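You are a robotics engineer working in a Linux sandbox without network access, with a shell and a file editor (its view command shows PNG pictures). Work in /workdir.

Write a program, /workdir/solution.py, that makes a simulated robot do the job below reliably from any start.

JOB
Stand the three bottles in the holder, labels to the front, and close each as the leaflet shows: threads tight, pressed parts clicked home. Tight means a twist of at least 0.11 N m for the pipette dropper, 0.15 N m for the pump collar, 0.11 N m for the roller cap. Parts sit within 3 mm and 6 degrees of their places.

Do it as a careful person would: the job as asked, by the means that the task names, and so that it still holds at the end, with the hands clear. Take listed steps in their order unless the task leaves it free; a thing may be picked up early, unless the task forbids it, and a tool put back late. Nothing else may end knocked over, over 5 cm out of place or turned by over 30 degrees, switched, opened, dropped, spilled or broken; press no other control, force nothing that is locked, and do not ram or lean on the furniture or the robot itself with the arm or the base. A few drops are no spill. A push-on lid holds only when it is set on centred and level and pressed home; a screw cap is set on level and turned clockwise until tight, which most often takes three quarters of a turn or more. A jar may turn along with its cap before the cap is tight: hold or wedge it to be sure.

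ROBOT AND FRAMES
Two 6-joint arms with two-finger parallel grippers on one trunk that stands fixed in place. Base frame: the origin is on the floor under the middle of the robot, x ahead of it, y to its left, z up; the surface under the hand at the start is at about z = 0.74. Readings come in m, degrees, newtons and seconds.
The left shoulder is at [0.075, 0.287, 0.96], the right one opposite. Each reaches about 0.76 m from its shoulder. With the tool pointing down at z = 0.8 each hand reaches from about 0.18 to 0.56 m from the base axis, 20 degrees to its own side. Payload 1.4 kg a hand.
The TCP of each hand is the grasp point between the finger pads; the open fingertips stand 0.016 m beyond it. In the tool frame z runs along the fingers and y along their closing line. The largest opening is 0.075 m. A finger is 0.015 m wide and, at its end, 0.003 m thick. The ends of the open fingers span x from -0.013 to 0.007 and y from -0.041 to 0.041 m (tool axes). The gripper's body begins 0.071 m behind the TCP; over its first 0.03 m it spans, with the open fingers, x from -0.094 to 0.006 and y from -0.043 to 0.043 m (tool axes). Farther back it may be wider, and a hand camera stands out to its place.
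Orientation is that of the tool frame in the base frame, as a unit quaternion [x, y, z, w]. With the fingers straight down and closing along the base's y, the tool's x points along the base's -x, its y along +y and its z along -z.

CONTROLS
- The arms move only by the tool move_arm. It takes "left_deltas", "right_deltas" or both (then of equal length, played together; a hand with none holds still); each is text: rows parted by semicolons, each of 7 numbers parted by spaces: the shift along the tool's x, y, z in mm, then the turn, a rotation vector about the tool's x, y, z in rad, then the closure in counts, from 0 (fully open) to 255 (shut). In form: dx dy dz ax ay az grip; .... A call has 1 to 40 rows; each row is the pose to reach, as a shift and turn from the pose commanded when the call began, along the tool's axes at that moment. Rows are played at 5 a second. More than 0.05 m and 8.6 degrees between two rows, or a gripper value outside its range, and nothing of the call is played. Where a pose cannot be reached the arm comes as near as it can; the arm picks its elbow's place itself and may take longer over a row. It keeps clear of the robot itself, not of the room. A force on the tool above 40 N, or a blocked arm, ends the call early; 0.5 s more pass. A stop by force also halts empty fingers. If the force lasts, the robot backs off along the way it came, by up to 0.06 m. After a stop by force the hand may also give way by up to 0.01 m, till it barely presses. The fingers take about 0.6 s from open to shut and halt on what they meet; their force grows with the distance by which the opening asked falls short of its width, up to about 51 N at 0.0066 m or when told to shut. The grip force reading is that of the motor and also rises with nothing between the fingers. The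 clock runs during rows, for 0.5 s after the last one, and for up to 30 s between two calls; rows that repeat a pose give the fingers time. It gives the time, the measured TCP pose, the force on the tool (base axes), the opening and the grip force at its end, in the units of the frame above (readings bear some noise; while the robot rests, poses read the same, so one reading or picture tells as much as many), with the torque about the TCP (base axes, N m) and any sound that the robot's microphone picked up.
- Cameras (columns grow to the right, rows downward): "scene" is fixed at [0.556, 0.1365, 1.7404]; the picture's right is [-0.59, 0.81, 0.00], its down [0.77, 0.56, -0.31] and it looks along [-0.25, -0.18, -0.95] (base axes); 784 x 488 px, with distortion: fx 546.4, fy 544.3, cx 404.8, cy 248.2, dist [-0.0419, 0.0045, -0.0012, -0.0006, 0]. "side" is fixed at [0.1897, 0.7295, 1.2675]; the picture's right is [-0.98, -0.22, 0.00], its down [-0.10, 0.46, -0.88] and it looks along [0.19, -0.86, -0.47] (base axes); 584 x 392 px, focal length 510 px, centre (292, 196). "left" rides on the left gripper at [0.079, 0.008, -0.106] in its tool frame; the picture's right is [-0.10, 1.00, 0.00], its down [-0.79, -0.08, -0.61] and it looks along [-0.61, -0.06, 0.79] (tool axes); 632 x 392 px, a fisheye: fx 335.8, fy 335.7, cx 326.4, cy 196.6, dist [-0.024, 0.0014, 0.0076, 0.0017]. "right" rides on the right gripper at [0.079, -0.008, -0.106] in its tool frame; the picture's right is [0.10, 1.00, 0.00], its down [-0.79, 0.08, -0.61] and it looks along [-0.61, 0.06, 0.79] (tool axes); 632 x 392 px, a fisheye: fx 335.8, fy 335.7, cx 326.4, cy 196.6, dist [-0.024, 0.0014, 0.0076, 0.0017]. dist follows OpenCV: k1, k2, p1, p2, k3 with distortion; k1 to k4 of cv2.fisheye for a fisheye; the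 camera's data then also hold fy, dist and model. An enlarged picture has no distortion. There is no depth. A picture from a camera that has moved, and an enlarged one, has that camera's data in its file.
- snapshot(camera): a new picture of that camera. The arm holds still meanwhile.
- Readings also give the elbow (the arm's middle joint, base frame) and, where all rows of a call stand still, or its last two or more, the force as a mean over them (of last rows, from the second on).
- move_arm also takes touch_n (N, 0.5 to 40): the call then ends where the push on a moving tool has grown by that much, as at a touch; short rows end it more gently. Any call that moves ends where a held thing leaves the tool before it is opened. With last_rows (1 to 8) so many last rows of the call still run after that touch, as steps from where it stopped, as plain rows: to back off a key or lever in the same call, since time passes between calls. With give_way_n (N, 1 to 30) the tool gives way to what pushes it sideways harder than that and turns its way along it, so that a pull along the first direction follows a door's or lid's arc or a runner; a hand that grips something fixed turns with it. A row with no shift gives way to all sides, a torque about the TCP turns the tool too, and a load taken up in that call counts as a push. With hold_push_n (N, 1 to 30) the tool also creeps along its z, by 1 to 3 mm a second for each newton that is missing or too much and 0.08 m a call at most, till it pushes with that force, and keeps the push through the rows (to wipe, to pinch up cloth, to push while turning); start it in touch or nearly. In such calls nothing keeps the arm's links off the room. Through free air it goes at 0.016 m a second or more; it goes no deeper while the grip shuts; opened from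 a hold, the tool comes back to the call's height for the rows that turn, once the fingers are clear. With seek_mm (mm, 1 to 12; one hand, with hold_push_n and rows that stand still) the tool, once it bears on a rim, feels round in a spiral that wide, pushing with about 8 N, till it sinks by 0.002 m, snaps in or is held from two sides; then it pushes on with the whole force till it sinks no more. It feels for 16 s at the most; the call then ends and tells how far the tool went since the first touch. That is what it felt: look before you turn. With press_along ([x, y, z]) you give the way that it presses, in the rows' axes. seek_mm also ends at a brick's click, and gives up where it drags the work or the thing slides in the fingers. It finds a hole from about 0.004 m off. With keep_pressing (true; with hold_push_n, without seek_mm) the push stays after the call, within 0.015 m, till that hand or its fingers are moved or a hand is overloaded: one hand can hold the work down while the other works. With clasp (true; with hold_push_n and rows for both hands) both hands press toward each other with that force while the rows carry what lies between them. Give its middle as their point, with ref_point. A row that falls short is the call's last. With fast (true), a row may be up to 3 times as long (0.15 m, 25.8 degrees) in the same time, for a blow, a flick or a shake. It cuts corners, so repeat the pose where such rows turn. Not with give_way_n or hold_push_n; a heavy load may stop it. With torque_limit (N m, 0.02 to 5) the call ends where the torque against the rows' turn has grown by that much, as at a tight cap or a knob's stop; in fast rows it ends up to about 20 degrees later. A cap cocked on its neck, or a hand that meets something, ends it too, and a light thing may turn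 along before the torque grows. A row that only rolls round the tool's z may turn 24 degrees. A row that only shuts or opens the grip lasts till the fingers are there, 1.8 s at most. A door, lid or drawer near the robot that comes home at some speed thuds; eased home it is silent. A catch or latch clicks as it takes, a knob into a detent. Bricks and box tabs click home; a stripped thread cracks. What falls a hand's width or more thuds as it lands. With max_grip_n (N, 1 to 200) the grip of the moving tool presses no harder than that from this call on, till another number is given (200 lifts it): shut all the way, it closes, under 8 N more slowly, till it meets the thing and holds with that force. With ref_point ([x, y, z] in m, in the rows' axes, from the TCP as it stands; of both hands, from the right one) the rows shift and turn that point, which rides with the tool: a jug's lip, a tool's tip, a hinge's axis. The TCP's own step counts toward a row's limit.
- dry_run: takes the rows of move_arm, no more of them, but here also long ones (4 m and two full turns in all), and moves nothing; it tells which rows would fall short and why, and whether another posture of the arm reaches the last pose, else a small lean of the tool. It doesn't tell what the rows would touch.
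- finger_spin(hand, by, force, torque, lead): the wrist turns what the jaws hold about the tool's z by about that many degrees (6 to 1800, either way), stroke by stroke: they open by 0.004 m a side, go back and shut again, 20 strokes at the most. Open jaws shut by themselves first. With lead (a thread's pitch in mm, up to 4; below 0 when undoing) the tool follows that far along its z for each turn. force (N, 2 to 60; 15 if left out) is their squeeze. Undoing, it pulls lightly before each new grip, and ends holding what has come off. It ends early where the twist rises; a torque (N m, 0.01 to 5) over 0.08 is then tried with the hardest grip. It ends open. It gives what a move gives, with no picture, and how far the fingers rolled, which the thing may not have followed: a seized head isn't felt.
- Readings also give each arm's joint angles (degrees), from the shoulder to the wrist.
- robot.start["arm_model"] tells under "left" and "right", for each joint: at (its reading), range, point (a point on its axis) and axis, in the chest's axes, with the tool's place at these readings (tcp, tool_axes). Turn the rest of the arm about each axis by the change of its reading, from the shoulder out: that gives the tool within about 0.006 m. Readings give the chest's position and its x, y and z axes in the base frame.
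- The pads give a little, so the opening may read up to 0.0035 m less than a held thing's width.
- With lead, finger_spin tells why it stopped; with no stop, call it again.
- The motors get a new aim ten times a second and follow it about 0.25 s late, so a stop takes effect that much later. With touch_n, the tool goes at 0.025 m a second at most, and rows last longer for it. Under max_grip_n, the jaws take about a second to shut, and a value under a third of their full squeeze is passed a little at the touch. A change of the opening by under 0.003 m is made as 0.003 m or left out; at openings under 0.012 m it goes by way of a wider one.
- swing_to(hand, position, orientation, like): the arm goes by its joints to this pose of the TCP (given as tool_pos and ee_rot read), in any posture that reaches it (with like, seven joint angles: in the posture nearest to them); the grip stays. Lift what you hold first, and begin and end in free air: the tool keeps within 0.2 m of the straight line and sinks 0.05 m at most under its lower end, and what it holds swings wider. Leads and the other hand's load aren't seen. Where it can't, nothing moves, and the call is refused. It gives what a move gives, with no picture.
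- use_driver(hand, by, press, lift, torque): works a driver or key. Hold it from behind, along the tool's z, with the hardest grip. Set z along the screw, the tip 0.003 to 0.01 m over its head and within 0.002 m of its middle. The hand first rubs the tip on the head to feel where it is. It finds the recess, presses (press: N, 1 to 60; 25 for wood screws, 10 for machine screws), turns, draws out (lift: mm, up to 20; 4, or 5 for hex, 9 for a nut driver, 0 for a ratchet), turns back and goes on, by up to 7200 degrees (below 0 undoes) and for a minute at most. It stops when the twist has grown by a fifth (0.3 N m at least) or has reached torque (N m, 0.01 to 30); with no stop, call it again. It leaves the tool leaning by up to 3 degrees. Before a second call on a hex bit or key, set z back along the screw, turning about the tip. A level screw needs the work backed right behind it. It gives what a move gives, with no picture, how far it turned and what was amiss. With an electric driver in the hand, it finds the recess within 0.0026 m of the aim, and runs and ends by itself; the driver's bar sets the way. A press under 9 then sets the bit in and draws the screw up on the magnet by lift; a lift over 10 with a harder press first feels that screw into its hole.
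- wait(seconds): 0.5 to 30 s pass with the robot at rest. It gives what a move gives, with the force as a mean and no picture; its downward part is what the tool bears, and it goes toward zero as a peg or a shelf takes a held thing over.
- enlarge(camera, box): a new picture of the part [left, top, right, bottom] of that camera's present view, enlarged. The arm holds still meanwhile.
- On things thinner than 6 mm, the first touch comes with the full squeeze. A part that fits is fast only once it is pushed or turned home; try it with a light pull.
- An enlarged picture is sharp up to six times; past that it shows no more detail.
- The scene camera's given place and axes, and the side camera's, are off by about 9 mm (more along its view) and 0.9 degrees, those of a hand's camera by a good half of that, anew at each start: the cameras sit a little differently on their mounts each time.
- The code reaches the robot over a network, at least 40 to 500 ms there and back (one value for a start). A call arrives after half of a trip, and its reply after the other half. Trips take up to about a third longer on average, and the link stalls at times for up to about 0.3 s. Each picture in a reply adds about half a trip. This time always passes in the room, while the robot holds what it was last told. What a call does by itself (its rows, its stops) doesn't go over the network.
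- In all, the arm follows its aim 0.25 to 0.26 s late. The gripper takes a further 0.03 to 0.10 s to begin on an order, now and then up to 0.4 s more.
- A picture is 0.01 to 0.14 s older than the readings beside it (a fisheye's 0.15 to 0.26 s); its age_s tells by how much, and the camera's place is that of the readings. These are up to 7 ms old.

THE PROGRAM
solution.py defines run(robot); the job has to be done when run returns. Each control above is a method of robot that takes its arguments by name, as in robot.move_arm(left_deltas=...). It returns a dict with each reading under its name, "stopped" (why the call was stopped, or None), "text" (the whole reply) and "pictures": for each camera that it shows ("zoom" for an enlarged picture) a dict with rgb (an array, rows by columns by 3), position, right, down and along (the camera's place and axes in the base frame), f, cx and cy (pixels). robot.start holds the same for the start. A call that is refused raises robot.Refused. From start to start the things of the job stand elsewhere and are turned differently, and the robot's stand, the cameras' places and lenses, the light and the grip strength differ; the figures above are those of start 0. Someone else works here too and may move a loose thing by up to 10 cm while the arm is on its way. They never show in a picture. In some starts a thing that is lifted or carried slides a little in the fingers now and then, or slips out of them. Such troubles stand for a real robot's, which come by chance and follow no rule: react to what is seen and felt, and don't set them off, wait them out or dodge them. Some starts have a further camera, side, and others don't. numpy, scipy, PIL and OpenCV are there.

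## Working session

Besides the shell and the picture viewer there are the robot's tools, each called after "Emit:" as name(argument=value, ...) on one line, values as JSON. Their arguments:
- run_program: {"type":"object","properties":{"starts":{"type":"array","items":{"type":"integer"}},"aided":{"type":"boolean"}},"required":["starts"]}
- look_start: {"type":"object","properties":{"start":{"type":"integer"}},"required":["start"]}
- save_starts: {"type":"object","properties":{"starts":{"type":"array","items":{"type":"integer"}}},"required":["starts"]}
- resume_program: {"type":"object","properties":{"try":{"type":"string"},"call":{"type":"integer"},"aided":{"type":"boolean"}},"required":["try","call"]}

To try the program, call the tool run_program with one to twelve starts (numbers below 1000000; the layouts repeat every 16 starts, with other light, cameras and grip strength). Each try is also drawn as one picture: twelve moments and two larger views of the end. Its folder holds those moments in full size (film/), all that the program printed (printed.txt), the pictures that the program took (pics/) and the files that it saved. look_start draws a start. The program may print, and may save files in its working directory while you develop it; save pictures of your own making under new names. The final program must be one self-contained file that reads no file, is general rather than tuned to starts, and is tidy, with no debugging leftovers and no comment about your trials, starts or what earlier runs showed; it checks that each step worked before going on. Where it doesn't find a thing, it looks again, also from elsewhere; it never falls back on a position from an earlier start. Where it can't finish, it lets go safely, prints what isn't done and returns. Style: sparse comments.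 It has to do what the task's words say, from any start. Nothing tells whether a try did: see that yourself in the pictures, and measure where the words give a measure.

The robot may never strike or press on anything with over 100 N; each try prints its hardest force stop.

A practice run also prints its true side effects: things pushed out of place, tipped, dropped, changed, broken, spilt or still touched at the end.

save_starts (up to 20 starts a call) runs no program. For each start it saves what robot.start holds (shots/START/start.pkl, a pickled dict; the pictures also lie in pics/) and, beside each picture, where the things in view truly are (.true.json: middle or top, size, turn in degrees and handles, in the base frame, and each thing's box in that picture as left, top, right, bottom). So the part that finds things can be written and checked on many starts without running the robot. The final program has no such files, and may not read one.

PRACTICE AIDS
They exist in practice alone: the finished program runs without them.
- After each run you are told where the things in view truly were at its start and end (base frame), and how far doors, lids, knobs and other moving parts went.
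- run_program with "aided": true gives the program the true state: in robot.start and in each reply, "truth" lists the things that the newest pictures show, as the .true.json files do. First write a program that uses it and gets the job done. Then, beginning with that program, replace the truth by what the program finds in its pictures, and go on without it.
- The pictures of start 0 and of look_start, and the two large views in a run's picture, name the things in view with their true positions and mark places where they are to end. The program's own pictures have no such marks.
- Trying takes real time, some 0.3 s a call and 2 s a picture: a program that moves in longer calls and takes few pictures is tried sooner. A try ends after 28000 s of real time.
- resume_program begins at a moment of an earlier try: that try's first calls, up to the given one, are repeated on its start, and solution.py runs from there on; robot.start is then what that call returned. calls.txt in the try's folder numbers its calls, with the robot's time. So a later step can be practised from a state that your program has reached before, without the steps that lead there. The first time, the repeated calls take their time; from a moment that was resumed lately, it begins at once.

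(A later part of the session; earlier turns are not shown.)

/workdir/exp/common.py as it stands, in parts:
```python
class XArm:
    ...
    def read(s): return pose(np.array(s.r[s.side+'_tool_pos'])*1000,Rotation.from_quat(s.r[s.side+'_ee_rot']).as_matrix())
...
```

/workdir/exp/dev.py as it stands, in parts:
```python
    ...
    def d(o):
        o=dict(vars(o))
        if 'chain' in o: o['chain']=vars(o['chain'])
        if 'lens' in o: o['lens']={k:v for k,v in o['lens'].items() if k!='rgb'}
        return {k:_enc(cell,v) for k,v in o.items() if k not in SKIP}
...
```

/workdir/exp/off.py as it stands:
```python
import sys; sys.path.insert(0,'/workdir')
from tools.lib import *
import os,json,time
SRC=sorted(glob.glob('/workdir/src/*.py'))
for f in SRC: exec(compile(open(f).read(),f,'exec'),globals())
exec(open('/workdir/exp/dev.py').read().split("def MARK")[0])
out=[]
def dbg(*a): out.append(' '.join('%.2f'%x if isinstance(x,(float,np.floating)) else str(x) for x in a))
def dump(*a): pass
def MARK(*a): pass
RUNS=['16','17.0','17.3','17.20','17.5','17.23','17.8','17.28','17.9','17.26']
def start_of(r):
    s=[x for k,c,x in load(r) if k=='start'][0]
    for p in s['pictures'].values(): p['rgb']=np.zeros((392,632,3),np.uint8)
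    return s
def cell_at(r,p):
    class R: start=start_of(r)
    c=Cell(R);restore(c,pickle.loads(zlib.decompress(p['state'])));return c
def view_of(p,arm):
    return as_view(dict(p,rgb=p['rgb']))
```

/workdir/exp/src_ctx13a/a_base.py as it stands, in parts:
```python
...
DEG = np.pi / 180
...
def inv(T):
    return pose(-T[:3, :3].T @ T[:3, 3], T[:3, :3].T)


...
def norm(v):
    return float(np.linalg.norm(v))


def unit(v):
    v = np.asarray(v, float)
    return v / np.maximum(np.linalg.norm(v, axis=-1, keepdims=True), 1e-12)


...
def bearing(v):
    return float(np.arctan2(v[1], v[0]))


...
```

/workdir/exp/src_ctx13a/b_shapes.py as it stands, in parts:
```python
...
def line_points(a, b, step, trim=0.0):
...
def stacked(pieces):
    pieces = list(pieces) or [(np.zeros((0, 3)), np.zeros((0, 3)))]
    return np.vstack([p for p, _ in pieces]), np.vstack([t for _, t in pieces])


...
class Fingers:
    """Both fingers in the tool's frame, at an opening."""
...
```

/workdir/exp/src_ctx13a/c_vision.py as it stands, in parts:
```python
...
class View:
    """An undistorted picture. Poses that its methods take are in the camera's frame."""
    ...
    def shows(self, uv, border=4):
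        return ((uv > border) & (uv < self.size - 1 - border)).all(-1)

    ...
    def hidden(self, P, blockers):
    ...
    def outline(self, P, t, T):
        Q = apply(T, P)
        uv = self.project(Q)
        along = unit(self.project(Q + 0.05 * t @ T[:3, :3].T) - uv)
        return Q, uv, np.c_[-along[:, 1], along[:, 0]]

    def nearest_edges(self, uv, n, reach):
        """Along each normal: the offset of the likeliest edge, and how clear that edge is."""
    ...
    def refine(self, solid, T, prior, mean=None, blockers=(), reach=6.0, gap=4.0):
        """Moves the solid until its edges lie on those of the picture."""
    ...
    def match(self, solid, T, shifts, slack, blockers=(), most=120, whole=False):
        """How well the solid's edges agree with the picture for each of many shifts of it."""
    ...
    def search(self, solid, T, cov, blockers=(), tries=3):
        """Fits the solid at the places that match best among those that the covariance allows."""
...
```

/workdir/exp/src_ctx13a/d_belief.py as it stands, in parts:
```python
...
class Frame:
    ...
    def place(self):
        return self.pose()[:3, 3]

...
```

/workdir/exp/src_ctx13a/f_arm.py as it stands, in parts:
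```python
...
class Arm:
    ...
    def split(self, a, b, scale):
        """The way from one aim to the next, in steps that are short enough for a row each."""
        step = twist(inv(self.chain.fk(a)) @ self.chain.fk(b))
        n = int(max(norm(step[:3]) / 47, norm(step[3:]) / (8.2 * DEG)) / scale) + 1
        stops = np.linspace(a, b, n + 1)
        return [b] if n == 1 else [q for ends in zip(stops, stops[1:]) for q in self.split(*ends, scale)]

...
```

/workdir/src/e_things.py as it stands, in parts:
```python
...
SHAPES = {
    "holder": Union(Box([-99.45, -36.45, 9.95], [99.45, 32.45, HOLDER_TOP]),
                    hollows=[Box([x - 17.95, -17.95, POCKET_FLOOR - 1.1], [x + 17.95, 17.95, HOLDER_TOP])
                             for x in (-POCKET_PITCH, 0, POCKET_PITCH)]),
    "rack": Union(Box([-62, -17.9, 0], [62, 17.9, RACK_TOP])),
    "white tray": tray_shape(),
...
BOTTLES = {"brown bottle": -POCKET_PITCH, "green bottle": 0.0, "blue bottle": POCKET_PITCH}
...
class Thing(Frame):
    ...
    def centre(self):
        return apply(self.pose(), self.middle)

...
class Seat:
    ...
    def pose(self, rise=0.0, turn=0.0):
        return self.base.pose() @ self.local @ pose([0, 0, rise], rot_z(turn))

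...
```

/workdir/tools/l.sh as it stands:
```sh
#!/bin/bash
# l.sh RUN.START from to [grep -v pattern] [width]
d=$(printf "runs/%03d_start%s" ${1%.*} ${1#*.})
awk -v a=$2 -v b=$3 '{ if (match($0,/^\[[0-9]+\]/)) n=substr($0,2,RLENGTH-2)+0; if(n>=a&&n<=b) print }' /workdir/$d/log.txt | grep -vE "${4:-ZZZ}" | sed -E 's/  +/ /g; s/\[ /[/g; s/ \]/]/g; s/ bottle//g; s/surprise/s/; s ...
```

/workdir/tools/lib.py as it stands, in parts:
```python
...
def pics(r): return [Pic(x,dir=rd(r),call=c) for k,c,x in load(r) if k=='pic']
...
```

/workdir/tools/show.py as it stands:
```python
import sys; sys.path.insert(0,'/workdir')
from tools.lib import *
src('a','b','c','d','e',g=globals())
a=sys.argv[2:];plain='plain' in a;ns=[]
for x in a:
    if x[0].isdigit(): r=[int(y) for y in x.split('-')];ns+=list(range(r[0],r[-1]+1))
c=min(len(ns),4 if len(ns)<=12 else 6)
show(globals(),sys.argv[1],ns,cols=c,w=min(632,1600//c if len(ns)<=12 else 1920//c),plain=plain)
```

```bash
cd /workdir; cat > exp/t2.py <<'E'
from off import *
np.set_printoptions(precision=2,suppress=True,linewidth=220)
acc={};cnt=0
RS=np.arange(12.5,17.1,0.25);ZS=np.arange(43,47.6,0.25)
for s in range(100,112):
    r='40.%d'%s
    for p in pics(r):
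        fs=[f for f in p['fits'] if f[0]=='cover' and f[2]]
        if not fs or p['f']<700: continue
        v=View(cv2.imread(p['dir']+'/p%03d.jpg'%p['n'])[:,:,::-1],float(p['f']),np.array([p['cx'],p['cy']])-0.5)
        T=fs[0][1];bl=[(Fingers(b[1],b[2]),B) for b,B in fs[0][3] if isinstance(b,tuple)]
        fit=v.refine(SHAPES['cover'],T,np.eye(6)*1e3,blockers=bl,reach=2.1)
        if fit.support<0.74: continue
        cnt+=1
        eye=inv(T)[:3,3];to=bearing(eye)
        def ev(P,t):
            Q,uv,n=v.outline(P,t,T);k=v.shows(uv)&~v.hidden(Q,bl)
            if k.sum()<4: return np.nan
            off,cl=v.nearest_edges(uv[k],n[k],2.0);return (cl*np.exp(-0.5*(off/0.8)**2)).mean()
        def circ(rr,z,far):
            a=to+far*np.pi+np.linspace(-1.2,1.2,40)
            return np.c_[rr*np.cos(a),rr*np.sin(a),z+0*a],np.c_[-np.sin(a),np.cos(a),0*a]
        for far in(0,1):
            acc.setdefault(('bottom',far),[]).append([ev(*circ(x,0,far)) for x in RS])
            acc.setdefault(('top',far),[]).append([ev(*circ(x,46.96,far)) for x in RS])
            acc.setdefault(('topin',far),[]).append([ev(*circ(14.3,z,far)) for z in ZS])
        def sil(rr):
            c=np.arccos(rr/norm(eye[:2]))
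            return stacked(line_points([rr*np.cos(a),rr*np.sin(a),2],[rr*np.cos(a),rr*np.sin(a),42],1) for a in(to+c,to-c))
        acc.setdefault(('sil',0),[]).append([ev(*sil(x)) for x in RS])
print(cnt);print(RS);print(ZS)
for k,a in acc.items(): print(k,np.nanmean(a,0))
E
cd exp; python3 t2.py
```

```text
88
[12.5  12.75 13.   13.25 13.5  13.75 14.   14.25 14.5  14.75 15.   15.25 15.5  15.75 16.   16.25 16.5  16.75 17.  ]
[43.   43.25 43.5  43.75 44.   44.25 44.5  44.75 45.   45.25 45.5  45.75 46.   46.25 46.5  46.75 47.   47.25 47.5 ]
('bottom', 0) [0.07 0.09 0.19 0.32 0.37 0.26 0.1  0.06 0.06 0.13 0.34 0.32 0.1  0.08 0.09 0.1  0.47 0.68 0.15]
('top', 0) [0.04 0.05 0.07 0.07 0.06 0.07 0.11 0.17 0.18 0.14 0.16 0.14 0.11 0.09 0.07 0.1  0.51 0.73 0.17]
('topin', 0) [0.19 0.21 0.17 0.16 0.17 0.18 0.21 0.26 0.3  0.26 0.19 0.12 0.13 0.13 0.16 0.19 0.17 0.13 0.09]
('bottom', 1) [0.03 0.03 0.04 0.04 0.03 0.03 0.04 0.09 0.22 0.33 0.31 0.2  0.08 0.07 0.11 0.18 0.24 0.19 0.08]
('top', 1) [0.12 0.1  0.09 0.1  0.19 0.19 0.13 0.12 0.11 0.11 0.16 0.14 0.07 0.06 0.11 0.22 0.48 0.55 0.27]
('topin', 1) [0.03 0.04 0.04 0.05 0.11 0.17 0.18 0.13 0.15 0.17 0.18 0.18 0.14 0.12 0.14 0.12 0.12 0.11 0.1 ]
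('sil', 0) [0.17 0.18 0.19 0.25 0.34 0.26 0.46 0.35 0.17 0.2  0.18 0.18 0.24 0.29 0.28 0.26 0.5  0.63 0.15]
```

```bash
cd /workdir; cat > tools/bylean.py <<'E'
import glob,re,sys,collections
A=collections.defaultdict(list)
for f in sorted(glob.glob('/workdir/runs/0*_start*/log.txt')):
    if int(f.split('/')[3][:3])<int(sys.argv[1]): continue
    plan=None;cur=None
    for l in open(f):
        m=re.search(r'PLAN (?!direct)(\D+) [\d.]+ (\w+) h ([\d.]+) lean (-?\d+)',l)
        if m: plan=(m[1],float(m[3]),int(m[4]))
        if '===== over' in l and plan: cur=[0];A[plan].append(cur)
        elif '=====' in l: cur=None
        if 'swung in' in l and cur: cur[0]+=1
for part in sorted({k[:2] for k in A}):
    print(part,' | '.join('%d: %s'%(k[2],''.join(str(min(c[0],9)) for c in A[k])) for k in sorted(A) if k[:2]==part))
E
python3 tools/bylean.py 31 | cut -c1-330
```

```text
('ball', 10.0) 8: 1 | 15: 11111 | 22: 21111111111211211111112111 | 28: 1116 | 40: 13
('ball', 14.0) 40: 12
('blue bottle', 48.0) 8: 1 | 15: 11111111 | 22: 1111111111111111111 | 28: 111113111111 | 34: 11411111111211111 | 40: 111
('brown bottle', 48.0) 8: 1111111111 | 15: 1111111111 | 22: 11111111111 | 28: 11111111 | 34: 11111111111111 | 40: 11111 | 46: 11
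('button', 4.0) 8: 1211311121211111111 | 15: 1111111 | 22: 11212 | 28: 111111 | 34: 1
('cap', 14.0) 15: 11111111111 | 22: 11111111111 | 28: 111111111 | 34: 111111
('collar', 4.5) 8: 11 | 15: 1 | 22: 1111111111111111111111111111 | 28: 11111111
('collar', 8.0) 34: 1
('cover', 26.0) 8: 1 | 15: 1111 | 22: 11113311111131 | 28: 11111111 | 34: 111111111 | 40: 1181 | 46: 88
('cover', 35.0) -17: 4 | -9: 1 | 28: 8288 | 34: 2
('dropper', 62.0) -24: 111 | -17: 1 | -9: 111111 | 0: 1181 | 8: 11 | 15: 1 | 22: 1 | 28: 1111111 | 34: 11111 | 40: 1
('dropper', 84.0) -17: 1 | -9: 1 | 22: 1 | 28: 1 | 40: 1111 | 46: 1
('green bottle', 48.0) 8: 11 | 15: 11111111111111 | 22: 11111 | 28: 1111111111111111 | 34: 1111811111111111111 | 40: 1111111 | 46: 1
('pump', 2.5) -24: 1 | 28: 1 | 34: 11
('pump', 6.5) 8: 1111111111111111 | 15: 111111 | 22: 11111 | 28: 111111111 | 34: 111
('pump', 9.0) 34: 1
('wiper', 9.4) 8: 1 | 15: 112113 | 22: 1111111112111212111111211 | 28: 211121 | 34: 1
('wiper', 12.0) -24: 188888817 | -17: 8 | 34: 2
```

```bash
cd /workdir; cat >> tools/bylean.py <<'E'
E
python3 - <<'E'
import re
s=open('/workdir/tools/bylean.py').read()
s=s.replace("cur=[0];","cur=[0,f.split('/')[3]+l.split()[0]];")
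s+="print([(k,c) for k in sorted(A) for c in A[k] if c[0]>3])\n"
open('/workdir/tools/bylean.py','w').write(s)
E
python3 tools/bylean.py 31 | tail -1 | sed "s/_start/./g; s/[(']//g"
```

```text
[ball, 10.0, 28), [6, 040.100[550]]), blue bottle, 48.0, 34), [4, 033.15[252]]), cover, 26.0, 40), [8, 037.74[390]]), cover, 26.0, 46), [8, 035.20[448]]), cover, 26.0, 46), [8, 040.100[416]]), cover, 35.0, -17), [4, 035.23[427]]), cover, 35.0, 28), [8, 035.23[496]]), cover, 35.0, 28), [8, 035.23[688]]), cover, 35.0, 28), [8, 035.23[802]]), dropper, 62.0, 0), [8, 040.110[242]]), green bottle, 48.0, 34), [8, 032.55[76]]), wiper, 12.0, -24), [8, 036.47[233]]), wiper, 12.0, -24), [8, 036.47[331]]), wiper, 12.0, -24), [8, 036.47[440]]), wiper, 12.0, -24), [8, 036.47[641]]), wiper, 12.0, -24), [8, 036.47[738]]), wiper, 12.0, -24), [8, 036.79[242]]), wiper, 12.0, -24), [7, 040.111[265]]), wiper, 12.0, -17), [8, 036.47[542]])]
```

```bash
cd /workdir; X='pic |settle|NOT SEEN|fit (holder|rack|grey|white|cap|green|blue|collar|button|pump|dropper)'; bash tools/l.sh 40.111 235 330 "$X|fit brown|turn " 170 | cut -c1-175 | head -70
```

```text
[235] fit wiper sup 0.52 weak 0.22 n 531 s 1.3 [-0.06 0.2 -0.16 -0.13 3.1 0.06]
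[235] ===== held wiper t=495 real 714
[237] fit wiper sup 0.50 weak 0.30 n 530 s 0.3 [-0.12 0. -0.07 0.04 -0.14 0.]
[239] put down -0.047 [1.3 0.4 2.6] <wiper [422 -183 742 763] y27 t91>
[242] TROUBLE the wiper isn't where it should be
[246] ===== wiper t=514 real 734
[247] LOOK right [411.11 -196.67 740.] ['wiper']
[248] fit ball sup 0.58 weak 0.42 n 61 s 0.6 [0.03 -0.03 -0.28 -0.01 -0.09 -0.02]
[248] guesses (0, 90, 108, 72, 126, 54, 28) [('wiper', 0.52, [410.0, -200.0], 71)]
[249] rivals [('wiper', 0.78, 71)]
[249] fit wiper sup 0.78 weak 0.64 n 225 s 1.1 [2.33 -0.49 0.16 3.6 -0.59 0.68]
[249] GLIMPSED wiper [410.47 -199.1 749.74] [-0.42 0.85 0.33] <wiper [424 -185 739 764] y32 t70>
[250] LOOK right [410.47 -199.1 740.] ['wiper']
[251] fit ball sup 0.65 weak 0.47 n 61 s 3.0 [0.45 1.18 -5.3 0.2 0.16 -0.08]
[251] guesses (0, 90, 108, 72, 126, 54, 28) [('wiper', 0.57, [410.0, -200.0], 71)]
[252] rivals [('wiper', 0.66, 71)]
[252] fit wiper sup 0.66 weak 0.59 n 187 s 1.9 [1.34 2.29 -0.98 6.06 -1.27 1.14]
[252] FOUND wiper [408.65 -201.14 750.35] [-0.38 0.86 0.34] <wiper [424 -185 739 764] y32 t70>
[252] PLAN direct wiper 3.652 here 0.883 there 1.660
[252] PLAN wiper 3.652 right h 12 lean -24 spin 0 bank 0 via None
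[254] fit wiper sup 0.66 weak 0.59 n 302 s 2.6 [2.72 -5.71 2.24 -1.29 -0.15 -0.58]
[254] hover [-5.69 -5.23 0.26] opening 42.000 play 12.163
[254] close in [-4.49 -8.23 26.52] 26.960 seen
[257] fit wiper SLIP sup 0.60 weak 0.41 n 493 s 1.5 [-3.4 -0.71 0.99 -0.33 -2.85 -0.24]
[257] close in [0.49 -1.76 -4.68] -4.707 seen
[258] close in [-0.44 -0.89 -0.2] -0.173 
[259] fit wiper sup 0.65 weak 0.50 n 487 s 0.8 [-0.77 0.45 -0.74 -0.03 0.58 0.03]
[259] close in [0.56 -0.48 -0.47] -0.507 seen
[260] gripped 15.800 from 42.000 rows 7 force 27.100
[262] fit wiper sup 0.66 weak 0.57 n 427 s 1.0 [-1.09 0.03 -0.08 0.33 0.3 -0.]
[262] ===== held wiper t=546 real 770
[264] fit wiper sup 0.59 weak 0.28 n 430 s 0.8 [-0.3 0.04 -0.44 0.12 0.14 -0.01]
[265] ===== over wiper t=552 real 780
[268] fit wiper sup 0.63 weak 0.55 n 305 s 1.2 [0.34 -0.02 0.05 0.06 -0.1 0.]
[268] line up [-2.38 1.75] aim [0. 0.] gap 9.415 tilt [0.25 -0.57 0.22] <wiper [491 98 837 850] y-42 t2> <brown [490 93 754 828] y-67 t0>
[270] fit wiper sup 0.64 weak 0.58 n 316 s 1.0 [0.13 0.05 0.07 0.08 -0.06 -0.]
[270] line up [-1.88 -0.03] aim [0. 0.] gap 9.474 tilt [0.12 -0.68 -0.31] <wiper [492 96 837 850] y-43 t2> <brown [490 93 754 828] y-67 t0>
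[272] fit wiper sup 0.64 weak 0.56 n 313 s 0.5 [0.06 0.02 0.03 -0.02 -0.04 -0.]
[272] line up [0.25 -1.32] aim [0. 0.] gap 15.106 tilt [-0.04 -1.46 -1.04] <wiper [494 96 842 856] y-44 t2> <brown [490 93 754 828] y-67 t0>
[274] fit wiper sup 0.67 weak 0.55 n 305 s 0.3 [0.05 -0.01 -0. 0. -0.01 -0.]
[274] line up [1.63 0.76] aim [0. 0.] gap 14.942 tilt [0.1 -1.52 -0.83] <wiper [495 98 842 856] y-43 t2> <brown [490 93 754 828] y-67 t0>
[276] fit wiper SLIP sup 0.63 weak 0.38 n 317 s 1.4 [-0.07 0.48 0.04 0.1 0.01 -0.48]
[276] line up [-0.34 0.65] aim [0. 0.] gap 13.031 tilt [0.23 -1.05 -1.13] <wiper [494 97 840 854] y-43 t2> <brown [490 93 754 828] y-67 t0>
[277] swung in [-2.14 0.64 6.81] entry 8.200 [-4.7 -5.5 4.8] lag [-0.08 1.79 -0.27 0.79 -0.04 0.09]
[278] rubbed [-2.15 0.68 6.43]
[279] fit wiper sup 0.50 weak 0.04 n 207 s 0.9 [-0.03 -0.02 -0.05 -0.1 0.18 -0.01]
[279] seen [-1.43 1.68 8.3] <wiper [493 96 828 842] y-43 t3> <brown [491 93 754 829] y-67 t1>
[279] resting [1.1 1.94] expected [-0.34 0.65]
[282] fit wiper sup 0.55 weak 0.42 n 316 s 0.4 [0.07 0. 0.04 -0. -0.02 -0.01]
[282] line up [-1.24 2.31] aim [0. 0.] gap 11.679 tilt [0.19 -1.5 0.47] <wiper [492 98 839 853] y-41 t2> <brown [490 93 754 828] y-67 t0>
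[284] fit wiper sup 0.59 weak 0.55 n 314 s 4.2 [-0.05 -0.43 -0.04 0.02 -0.01 0.02]
[284] line up [-0.98 -0.34] aim [0. 0.] gap 10.883 tilt [-0.18 -1.7 -0.04] <wiper [493 96 838 852] y-42 t2> <brown [490 93 754 828] y-67 t0>
[286] fit wiper sup 0.57 weak 0.15 n 316 s 0.8 [-0.01 0.08 0. -0.01 0.02 -0.]
[286] line up [0.26 -0.34] aim [0. 0.] gap 12.634 tilt [-0.25 -2.04 -0.35] <wiper [494 96 840 853] y-42 t2> <brown [490 93 754 828] y-67 t0>
[287] swung in [-0.15 0.21 6.52] entry 8.200 [-4.2 -5.1 5.3] lag [-0.01 1.85 -0.29 0.6 -0.11 0.08]
[288] rubbed [-0.96 0. 6.09]
[289] fit wiper SLIP sup 0.52 weak 0.42 n 217 s 3.0 [-3.54 -0.17 -0.42 -1.42 0.25 -0.]
[289] seen [-0.13 -0.44 8.06] <wiper [493 95 828 842] y-42 t3> <brown [491 93 754 828] y-67 t0>
[289] resting [-0.45 -0.04] expected [0.26 -0.34]
[292] line up [-1.4 2.67] aim [0.96 -0.15] gap 13.133 tilt [0.67 -1.38 0.64] <wiper [495 100 841 855] y-40 t3> <brown [490 93 754 828] y-67 t0>
[294] fit wiper sup 0.52 weak 0.24 n 312 s 3.7 [1.01 0.05 0.3 0.58 -0.41 -0.02]
[294] line up [1.54 0.83] aim [0.96 -0.15] gap 11.547 tilt [0.92 -1.66 -0.1] <wiper [497 98 839 853] y-41 t3> <brown [490 93 754 828] y-67 t0>
[296] fit wiper sup 0.55 weak 0.20 n 311 s 1.7 [0.37 -0.02 0.11 0.18 0.02 -0.01]
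[296] line up [0.95 -0.51] aim [0.96 -0.15] gap 11.854 tilt [1.06 -1.64 -0.16] <wiper [496 96 839 853] y-41 t3> <brown [490 93 754 828] y-67 t0>
[297] swung in [0.73 0.76 6.47] entry 8.200 [-5. -5.4 4.7] lag [0.01 1.82 -0.36 0.5 -0.02 0.09]
[298] rubbed [0.32 0.57 5.97]
[299] seen [0.33 1.98 8.49] <wiper [495 95 828 842] y-41 t4> <brown [491 93 754 828] y-67 t0>
[299] resting [1.99 0.45] expected [0.95 -0.51]
[302] fit wiper sup 0.54 weak 0.02 n 311 s 0.9 [0.17 -0.02 0.06 0.08 0.03 -0.]
[302] line up [1.25 -1.13] aim [0.26 -0.75] gap 14.257 tilt [0.21 -1.54 0.28] <wiper [497 96 842 856] y-41 t3> <brown [490 93 754 828] y-67 t0>
```

```bash
cd /workdir; cat > exp/t3.py <<'E'
from off import *
import re
np.set_printoptions(precision=1,suppress=True,linewidth=220)
rows=[]
runs=[os.path.basename(d)[1:3]+'.'+d.split('start')[1] for d in sorted(glob.glob('/workdir/runs/0[34]*_start*')) if os.path.basename(d)[:3] in('035','036','037','040')]
for r in runs:
    d='/workdir/runs/0%s_start%s'%tuple(r.split('.'))
    calls=[];first=False
    for l in open(d+'/log.txt'):
        if '===== over' in l: first=True
        if 'swung in' in l and first: calls.append(int(l[1:l.index(']')]));first=False
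    P=pics(r)
    for call in calls:
        ps=[p for p in P if p['at']<call and p.get('state')]
        if not ps: continue
        p=ps[-1]
        try: c=cell_at(r,p)
        except Exception as e: continue
        arm=[a for a in c.arms if a.held]
        if not arm: continue
        arm=arm[0];part=arm.held;seat=c.seats[part.name]
        if part.name in BOTTLES or part.name in('pump','dropper'): continue
        tr=p['truth']
        e=(np.array(tr[part.name]['centre'])-tr[seat.base.name]['centre'])*1000-(part.centre()-seat.base.centre())
        ray=unit(part.centre()-arm.camera.place());h=unit(ray[:2])
        rows.append((part.name,arm.grasp.hold.side,np.arcsin(-ray[2])/DEG,e[:2]@h,np.cross(h,e[:2]),e[2],r))
pickle.dump(rows,open('t3.pkl','wb'))
for n in sorted({(r[0],r[1]) for r in rows}):
    R=sorted([r for r in rows if r[:2]==n],key=lambda r:r[2])
    print(n,' '.join('%.0f:%.1f,%.1f'%r[2:5] for r in R))
E
cd exp; time python3 t3.py 2>&1 | tail -12
```

```text
/workdir/exp/t3.py:26: DeprecationWarning: Arrays of 2-dimensional vectors are deprecated. Use arrays of 3-dimensional vectors instead. (deprecated in NumPy 2.0)
  rows.append((part.name,arm.grasp.hold.side,np.arcsin(-ray[2])/DEG,e[:2]@h,np.cross(h,e[:2]),e[2],r))
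('ball', False) 17:-2.0,-1.0 27:0.1,-1.1 28:-0.3,-0.4 31:-0.9,0.8 31:-1.2,1.1 31:-1.4,-0.7 31:-2.0,0.4 32:-0.6,0.6 32:-1.4,-1.4 32:-1.7,0.1 32:-1.9,0.4 32:-0.8,1.0 33:-2.5,0.3 33:-1.4,1.1 33:-1.8,0.1 34:-1.9,-0.2 34:-1.9,-0.0 34:-0.7,0.2 34:-1.1,1.0 34:-0.4,-0.4 35:-0.6,0.2 35:-2.8,-0.1 36:-0.1,-0.2 37:-1.0,0.1 37:-0.7,-0.4 39:-1.1,0.2 40:-2.2,-0.1 43:-0.3,-0.3
('ball', True) 73:1.6,0.9 76:-0.1,-0.5
('button', False) 25:-0.2,1.0 28:-0.9,0.5 28:-1.1,0.6 29:-1.6,-1.1 29:-0.9,0.1 31:-1.1,0.6 31:-1.3,0.7 34:-1.7,0.3 36:-2.0,0.6 38:-0.7,-0.5 39:-1.4,-0.6 40:-1.8,-0.6 41:-1.6,0.4 43:-1.3,0.1 44:-1.2,-1.4 44:1.2,0.5 45:-0.9,0.9 45:-2.0,-0.2 45:-0.9,-1.3 46:-1.4,-1.4 46:-1.1,1.1 46:-0.3,-0.3 46:-1.9,-0.4 46:-1.6,-0.4 47:-1.8,1.4 47:-1.2,-0.6 47:-0.7,-0.4 49:-0.6,-0.4
('cap', False) 19:-0.7,0.3 22:-0.0,0.1 22:-0.2,-0.0 23:-0.8,0.2 23:-1.9,0.8 24:-0.6,0.4 24:0.3,-0.1 27:-0.7,-0.1 28:-0.0,0.5 29:0.2,0.5 30:-1.0,1.4 30:-2.7,-0.1 32:-0.7,0.4 32:-1.3,-0.2 32:-0.5,-0.1 33:-0.3,0.2 33:-0.6,1.1 35:-0.9,0.4 38:-1.2,-0.1 40:-1.3,-0.6 40:-1.1,0.5 40:-0.6,0.0 40:0.9,-0.0 40:-1.6,-0.4 41:0.2,-0.4 41:-1.4,-2.2 42:-0.5,-1.2
('collar', False) 24:0.5,0.5 24:-0.8,0.3 25:-0.6,-0.6 25:-0.1,-0.4 28:0.1,-0.4 28:-0.6,1.1 29:0.7,0.7 29:0.1,-0.4 29:0.1,2.0 30:-0.6,0.0 30:0.7,-0.9 30:-0.8,0.3 30:-0.6,0.5 30:0.4,-0.0 31:0.2,0.2 31:-0.6,0.5 31:-1.1,-0.1 31:0.4,0.3 31:-1.7,-1.1 32:-0.3,0.3 32:-0.1,-0.2 32:-0.1,0.8 33:-0.7,-1.2 33:0.2,-1.0 34:0.1,-1.0 37:0.4,-0.2 42:0.6,0.5 43:-0.3,0.4
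('collar', True) 71:-0.1,-0.8
('cover', False) 8:-4.2,0.3 15:-4.6,-0.3 15:-6.8,0.0 17:-2.8,-0.1 18:-3.7,1.2 20:-0.1,-0.0 22:-0.1,-0.4 22:1.7,-0.5 23:-1.3,0.1 23:0.0,0.2 24:0.4,1.3 25:-0.6,0.1 26:2.2,-0.3 27:-0.6,1.0 27:1.2,0.2 29:1.2,0.7 30:1.3,-0.5 30:0.9,-0.4 31:0.4,-0.6 32:-0.7,-0.2 32:2.1,0.7 33:1.0,0.5 33:0.2,0.1 33:-0.2,0.6 33:0.4,-0.8 33:1.9,0.1 35:-0.3,0.4 38:1.1,0.7 39:0.7,-0.5 40:-0.4,-1.0 40:-0.8,-0.5 46:-9.4,1.9
('cover', True) -19:-1.4,-0.0 -10:1.2,0.9 62:-4.6,-0.4 62:-8.5,0.4 63:-8.7,0.4 64:-9.7,-0.9 69:0.9,1.1
('wiper', False) 20:0.1,-0.1 28:0.3,-0.4 29:0.6,0.5 31:0.2,-1.1 33:0.2,1.4 33:-0.2,-0.2 33:-0.9,0.1 34:-1.3,-0.2 34:-1.2,0.1 34:-0.3,-0.7 34:-0.1,0.0 34:-0.5,-0.2 35:-0.9,0.9 35:0.1,-0.5 35:-0.3,-0.1 35:-0.4,0.4 35:-0.3,-0.0 35:-0.9,-0.2 36:-0.7,0.7 36:0.3,0.3 37:-1.0,0.2 37:0.3,-0.6 39:-1.7,-0.7 40:0.3,-0.2 42:-0.1,-0.5 43:-0.7,-0.3 43:-0.5,-0.0 47:-0.6,0.0
('wiper', True) -17:-0.4,1.7 -13:-0.3,-1.2 -13:-0.4,1.2 -12:-0.2,0.3 -12:0.1,1.0 -12:-0.5,-0.8 -11:0.8,0.2 -10:-0.2,1.2 -4:2.5,0.8 4:15.7,1.0 68:1.1,0.2
real	0m19.455s
user	0m16.212s
sys	0m3.285s
```

```bash
cd /workdir; bash tools/l.sh 40.110 215 275 'pic |settle|NOT SEEN|fit (holder|rack|grey|white|cap|green|blue|collar|button|pump|brown|wiper)|turn |rubbed|resting' 175 | head -48; bash tools/l.sh 40.100 537 600 'pic |settle|NOT SEEN|fit |turn |rubbed|line up|close in' 175 | head -24
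```

```text
[215] line up [1.11 3.27] aim [0. 0.] gap 16.973 tilt [-0.33 -1.77 -1.56] <wiper [581 -101 844 858] y-82 t2> <brown [576 -106 754 828] y150 t0>
[217] line up [-0.53 1.08] aim [0. 0.] gap 16.860 tilt [-0.81 -1.32 -1.74] <wiper [579 -103 844 857] y-83 t2> <brown [576 -106 754 828] y150 t0>
[219] line up [-0.52 0.52] aim [0. 0.] gap 14.935 tilt [-1.03 -1.28 -1.73] <wiper [579 -104 842 856] y-83 t2> <brown [576 -106 754 828] y150 t0>
[220] swung in [0.98 -0.32 7.32] entry 8.200 [-9.9 -3.3 2.9] lag [-0.03 2.12 -0.21 0.05 -0. -0.]
[222] seen [1.09 1.31 2.72] <wiper [574 -106 822 835] y-83 t1> <brown [575 -106 754 829] y150 t1>
[223] down [0.3 1.05 2.54] [4.9 2.1 3.4] <wiper [574 -106 821 835] y-83 t1> <brown [575 -106 754 828] y150 t0>
[225] TEXT ['heard: snap']
[225] press 18 [-9.1 -2.6 3.9] [0.25 -0.94 0.18] True
[229] left wiper [0.28 0.63 67.23] [0.27 -0.09 -141.79] <wiper [575 -106 820 833] y-83 t0>
[229] ===== dropper t=476 real 682
[229] PLAN direct dropper 6.496 here 0.552 there 1.528
[229] PLAN dropper 6.496 right h 62 lean 0 spin 0 bank 0 via None
[231] fit dropper sup 0.71 weak 0.45 n 306 s 0.5 [-0.59 0.87 -0.76 0.1 0.03 0.14]
[231] hover [1.03 -3.48 0.46] opening 50.400 play 12.500
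[231] close in [-0.21 3.42 31.47] 31.454 seen
[234] fit dropper sup 0.75 weak 0.54 n 548 s 1.9 [-1.45 0.88 0.59 -0.08 -0.01 0.01]
[234] close in [-3.3 0.6 -1.87] -1.878 seen
[235] close in [-1.83 -0.45 -2.04] -2.055 
[236] fit dropper sup 0.76 weak 0.57 n 546 s 0.6 [-0.02 -0.44 -0.17 0.05 0.01 -0.08]
[236] close in [-1.67 -0.95 -2.04] -2.040 seen
[237] gripped 23.800 from 50.800 rows 7 force 26.500
[239] fit dropper sup 0.80 weak 0.56 n 480 s 0.5 [0.54 0.48 0.06 0.32 -0.31 -0.]
[239] ===== held dropper t=504 real 718
[241] fit dropper sup 0.71 weak 0.39 n 365 s 1.0 [0.45 0.24 0.22 0.13 -0.19 -0.01]
[242] ===== over dropper t=510 real 730
[245] fit dropper sup 0.63 weak 0.34 n 283 s 0.4 [0.05 -0.03 0.04 -0.04 0.02 -0.]
[245] line up [0.05 -0.57] aim [0. 0.] gap 12.939 tilt [-0.55 -0.95 0.16] <droppe [577 -107 844 944] y-153 t1> <brown [575 -106 754 828] y150 t0>
[246] swung in [0.99 1.97 59.15] entry 68 [-2.3 -0.1 3.2] lag [0.04 1.23 -0.21 0.32 -0.02 -0.02]
[247] fit dropper sup 0.63 weak 0.47 n 288 s 0.3 [0.07 -0.01 0.04 -0.03 -0.01 -0.]
[247] seen [-0.37 -2.67 65.41] <droppe [574 -108 823 924] y-153 t3> <brown [575 -107 754 829] y150 t3>
[250] fit dropper sup 0.61 weak 0.33 n 270 s 0.2 [-0.02 -0.01 0.01 -0.02 0. 0.]
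[250] line up [-2.49 -0.96] aim [0. 0.] gap 7.320 tilt [-0.37 -0.15 0.07] <droppe [573 -107 838 938] y-153 t1> <brown [575 -105 754 828] y150 t0>
[252] fit dropper sup 0.62 weak 0.31 n 280 s 0.1 [0.02 -0.01 0.02 -0. -0. -0.]
[252] line up [0.14 -0.74] aim [0. 0.] gap 8.489 tilt [-0.44 -0.41 0.04] <droppe [576 -107 839 939] y-153 t1> <brown [575 -105 754 828] y150 t0>
[253] swung in [0.98 0.91 60.4] entry 68 [-2.5 -1.5 3.1] lag [-0.08 1.3 -0.2 0.47 0.03 -0.04]
[254] fit dropper sup 0.64 weak 0.44 n 284 s 0.2 [0.01 -0.01 0. -0.02 -0. -0.]
[254] seen [-0.27 -2.48 66.84] <droppe [574 -107 824 924] y-153 t2> <brown [575 -106 754 829] y150 t2>
[257] fit dropper sup 0.64 weak 0.35 n 264 s 0.2 [0. 0.01 0.01 -0.01 -0.01 -0.]
[257] line up [-1.39 -0.34] aim [-0.81 -1.] gap 9.148 tilt [-0.72 -0.28 0.1] <droppe [574 -107 840 940] y-153 t1> <brown [576 -105 754 828] y151 t0>
[258] swung in [0.49 0.06 67.24] entry 68 [-3.8 -1.4 5.3] lag [-0.04 1.69 -0.2 1.3 -0.01 0.]
[260] fit dropper sup 0.65 weak 0.47 n 273 s 0.1 [0.01 0.01 0.01 0. -0.01 -0.]
[260] seen [0.09 -0.56 68.16] <droppe [574 -107 831 931] y-153 t1> <brown [576 -105 754 828] y151 t0>
[263] fit dropper sup 0.59 weak 0.22 n 277 s 0.3 [-0. 0.03 -0. 0. 0.01 -0.]
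[263] line up [-1.17 -2.11] aim [-1.39 -1.52] gap 9.185 tilt [-1.15 -1.01 -0.28] <droppe [574 -109 840 940] y-154 t1> <brown [576 -105 754 828] y151 t0>
[264] swung in [-0.89 1.74 68.] entry 68 [-2.9 0.7 6.6] lag [-0.03 1.72 -0.22 1.44 0.01 -0.1]
[266] fit dropper sup 0.62 weak 0.30 n 284 s 0.3 [-0.02 0.03 0.01 0.01 0.02 -0.]
[266] seen [-1.45 0.95 70.1] <droppe [573 -109 833 932] y-154 t1> <brown [576 -105 754 828] y151 t0>
[269] fit dropper sup 0.62 weak 0.32 n 281 s 0.2 [-0.02 0.01 -0.01 0.01 0.02 0.]
[537] left cover [-1.64 -1.44 62.48] [-0.54 0.5 -10.55] <cover [545 -159 816 863] y-159 t0>
[537] ===== ball t=1070 real 1472
[537] PLAN direct ball 1.786 here 0.498 there 0.968
[537] PLAN ball 1.786 right h 10 lean 28 spin 350 bank 0 via None
[539] hover [-1.37 -3.65 0.39] opening 40.000 play 12.500
[545] gripped 13.900 from 40.000 rows 7 force 32.300
[547] ===== held ball t=1091 real 1489
[550] ===== over ball t=1094 real 1495
[554] swung in [-0.25 0.56 6.26] entry 8.200 [-11.7 -2.3 1.] lag [0. 1.93 -0.13 0.15 -0.03 0.02]
[556] seen [0.43 0.55 6.62] <ball [604 -183 827 849] y-70 t0> <blue b [604 -183 754 828] y-22 t0>
[556] resting [0.17 0.25] expected [-0.35 0.41]
[560] swung in [-0.06 -1.19 6.72] entry 8.200 [-7.1 -2. 2.1] lag [0.06 2.06 -0.23 0.08 -0.06 -0.04]
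[562] seen [0.25 -0.25 6.96] <ball [603 -184 827 849] y-70 t0> <blue b [604 -183 754 828] y-22 t0>
[562] resting [-0.14 -0.38] expected [-0.47 -0.62]
[568] swung in [-1.22 -0.34 6.95] entry 8.200 [-10.4 -2.2 0.9] lag [0.01 2.09 -0.26 0.11 0.06 0.01]
[570] seen [-0.1 0.48 6.89] <ball [603 -183 827 849] y-70 t1> <blue b [604 -183 754 828] y-22 t0>
[570] resting [-0.14 0.44] expected [-1.2 0.44]
[576] swung in [1.05 -1.26 7.09] entry 8.200 [-4.3 -0.4 1.9] lag [0.06 2.1 -0.21 -0.01 -0.08 -0.01]
[578] seen [0.48 -0.19 6.69] <ball [604 -184 826 849] y-70 t1> <blue b [604 -183 754 828] y-22 t0>
[578] resting [0.1 -0.41] expected [0.72 -1.19]
[582] swung in [-0.96 -0.86 7.23] entry 8.200 [-5.4 -1.6 2.7] lag [0.03 2.09 -0.2 0.09 -0.1 0.01]
[584] seen [-0.27 -0.28 7.25] <ball [603 -183 827 849] y-70 t0> <blue b [604 -183 754 828] y-22 t0>
[584] resting [-0.49 -0.17] expected [-1.36 -0.49]
[590] swung in [-0.52 -1.61 2.63] entry 8.200 [-7.5 -2.6 1.5] lag [0.11 1.66 -0.28 -0.02 -0.08 0.02]
```

```bash
cd /workdir; cat > exp/t4.py <<'E'
from off import *
import re
np.set_printoptions(precision=2,suppress=True,linewidth=220)
rows=[]
runs=[os.path.basename(d)[1:3]+'.'+d.split('start')[1] for d in sorted(glob.glob('/workdir/runs/0[34]*_start*')) if os.path.basename(d)[:3] in('031','032','035','036','037','040')]
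for r in runs:
    d='/workdir/runs/0%s_start%s'%tuple(r.split('.'))
    P={p['at']:p for p in pics(r)}
    for l in open(d+'/log.txt'):
        m=re.match(r'\[(\d+)\]\s+seen \[([^\]]*)\]',l)
        if not m: continue
        o=np.array(m[2].split(),float);p=P.get(int(m[1]))
        if not p or not p.get('state'): continue
        try: c=cell_at(r,p)
        except Exception as e: continue
        arm=[a for a in c.arms if a.held]
        if not arm: continue
        arm=arm[0];part=arm.held;seat=c.seats[part.name]
        if o[2]>seat.caught: continue
        e=seat.pose()[:3,:3]@o
        ray=unit(part.centre()-arm.camera.place());h=unit(ray[:2])
        rows.append((part.name,arm.grasp.hold.side,np.arcsin(-ray[2])/DEG,e[:2]@h,e[:2]@[-h[1],h[0]],o[2],100*part.size.share))
for n in sorted({(r[0],r[1]) for r in rows}):
    R=np.array([r[2:] for r in rows if r[:2]==n])
    print(n,len(R),'mean',R.mean(0),'sd',R.std(0))
E
cd exp; time python3 t4.py 2>&1 | tail -22
```

```text
('ball', False) 38 mean [34.94  0.06  0.05  1.6  -0.67] sd [5.11 0.55 0.18 0.61 0.23]
('ball', True) 2 mean [74.97 -0.66  0.07  2.53 -0.69] sd [1.5  0.06 0.14 1.15 0.19]
('blue bottle', False) 40 mean [34.88 -0.49  0.29 14.41 -0.24] sd [6.63 0.61 0.57 1.64 0.31]
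('brown bottle', False) 41 mean [34.42 -0.19  0.1  14.36 -0.03] sd [10.2   0.71  0.56  1.64  0.3 ]
('button', False) 38 mean [41.84  0.34  0.07  1.13 -0.05] sd [8.04 0.58 0.57 0.6  0.2 ]
('cap', False) 37 mean [34.75 -1.24  0.07 11.   -0.5 ] sd [7.18 0.7  0.31 1.73 0.2 ]
('collar', False) 38 mean [34.04 -0.2   0.17  6.95 -0.  ] sd [4.3  0.78 0.44 1.04 0.2 ]
('collar', True) 1 mean [68.98  1.66  0.22  6.85  0.3 ] sd [0. 0. 0. 0. 0.]
('cover', False) 38 mean [32.59 -1.56 -0.03 10.5  -0.59] sd [8.15 1.03 0.36 1.94 0.91]
('cover', True) 4 mean [44.9  -2.27 -3.5   5.82  2.6 ] sd [35.74  4.58  8.38  8.93  2.24]
('dropper', True) 39 mean [35.01 -0.29 -0.16 58.16 -0.38] sd [41.08  1.32  1.31  3.34  0.3 ]
('green bottle', False) 41 mean [32.1  -0.46  0.19 14.47 -0.12] sd [7.31 0.97 0.55 2.04 0.22]
('pump', False) 39 mean [47.87 -2.63  0.82 49.15 -0.22] sd [8.51 0.98 0.74 1.85 0.22]
('pump', True) 1 mean [71.25 -2.88  4.68 53.77 -0.19] sd [0. 0. 0. 0. 0.]
('wiper', False) 39 mean [37.05 -0.56  0.05  2.02  0.17] sd [4.81 0.5  0.16 0.59 0.23]
('wiper', True) 16 mean [-4.28  0.16 -0.06  4.43 -0.19] sd [19.63  0.72  0.23  2.34  0.5 ]
real	0m37.213s
user	0m32.155s
sys	0m4.996s
```

```bash
cd /workdir; bash tools/l.sh 40.110 241 254 'settle' 175; python3 tools/show.py 40.110 $(grep -E '^\[(242|245|247|254)\] +pic' runs/040_start110/log.txt | awk '{print $3}')
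```

```text
[241] pic 103 f 592
[241] fit dropper sup 0.71 weak 0.39 n 365 s 1.0 [0.45 0.24 0.22 0.13 -0.19 -0.01]
[242] pic 104 f 348
[242] NOT SEEN holder sup 0.00 weak 0.00 n 0 s 1.8 [-1.45 1.1 -0.78 0.18 -0.44 -0.37]
[242] fit brown sup 0.72 weak 0.59 n 94 s 3.1 [2.36 0.62 -4.12 1.1 -0.61 0.23]
[242] ===== over dropper t=510 real 730
[242] turn 250.000 cost 6.334 rise 42.000
[245] pic 105 f 358
[245] fit brown sup 0.73 weak 0.61 n 82 s 1.9 [0.61 0.79 -0.43 0.24 -0.32 -0.41]
[245] fit wiper sup 0.71 weak 0.07 n 44 s 1.0 [-0.27 -0.04 0.13 -0.02 -0.1 -0.04]
[245] fit dropper sup 0.63 weak 0.34 n 283 s 0.4 [0.05 -0.03 0.04 -0.04 0.02 -0.]
[245] line up [0.05 -0.57] aim [0. 0.] gap 12.939 tilt [-0.55 -0.95 0.16] <droppe [577 -107 844 944] y-153 t1> <brown [575 -106 754 828] y150 t0>
[246] swung in [0.99 1.97 59.15] entry 68 [-2.3 -0.1 3.2] lag [0.04 1.23 -0.21 0.32 -0.02 -0.02]
[247] pic 106 f 378
[247] fit brown sup 0.64 weak 0.47 n 107 s 1.7 [0.74 0.75 -1.19 0.13 -0.38 0.17]
[247] fit wiper SLIP sup 0.53 weak 0.26 n 66 s 2.4 [-3.55 -2.59 -5.03 0.2 0.23 0.05]
[247] fit dropper sup 0.63 weak 0.47 n 288 s 0.3 [0.07 -0.01 0.04 -0.03 -0.01 -0.]
[247] seen [-0.37 -2.67 65.41] <droppe [574 -108 823 924] y-153 t3> <brown [575 -107 754 829] y150 t3>
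[247] resting [2.38 2.78] expected [0.05 -0.57]
[247] turn 250.000 cost 6.210 rise 42.000
[250] pic 107 f 360
[250] fit brown sup 0.65 weak 0.51 n 70 s 3.0 [-3.03 -4.09 3.9 -0.6 0.57 0.02]
[250] fit wiper sup 0.65 weak 0.08 n 53 s 1.2 [-0.12 -0.2 0.16 0.02 0.15 -0.04]
[250] fit dropper sup 0.61 weak 0.33 n 270 s 0.2 [-0.02 -0.01 0.01 -0.02 0. 0.]
[250] line up [-2.49 -0.96] aim [0. 0.] gap 7.320 tilt [-0.37 -0.15 0.07] <droppe [573 -107 838 938] y-153 t1> <brown [575 -105 754 828] y150 t0>
[252] pic 108 f 361
[252] fit brown sup 0.62 weak 0.39 n 76 s 1.4 [0.12 -0.83 0.69 0.02 0.05 0.03]
[252] fit wiper sup 0.81 weak 0.07 n 44 s 0.5 [-0.02 -0.09 -0.02 -0.06 0.12 -0.01]
[252] fit dropper sup 0.62 weak 0.31 n 280 s 0.1 [0.02 -0.01 0.02 -0. -0. -0.]
[252] line up [0.14 -0.74] aim [0. 0.] gap 8.489 tilt [-0.44 -0.41 0.04] <droppe [576 -107 839 939] y-153 t1> <brown [575 -105 754 828] y150 t0>
[253] swung in [0.98 0.91 60.4] entry 68 [-2.5 -1.5 3.1] lag [-0.08 1.3 -0.2 0.47 0.03 -0.04]
[254] pic 109 f 377
[254] fit brown sup 0.66 weak 0.47 n 105 s 1.3 [0.83 0.62 -1.18 0.15 -0.31 0.18]
[254] fit wiper SLIP sup 0.64 weak 0.28 n 57 s 1.8 [-2.67 -1.93 -5.22 -0.06 0.25 -0.08]
[254] fit dropper sup 0.64 weak 0.44 n 284 s 0.2 [0.01 -0.01 0. -0.02 -0. -0.]
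[254] seen [-0.27 -2.48 66.84] <droppe [574 -107 824 924] y-153 t2> <brown [575 -106 754 829] y150 t2>
[254] resting [1.75 2.22] expected [0.14 -0.74]
[254] turn 250.000 cost 6.213 rise 42.000
```

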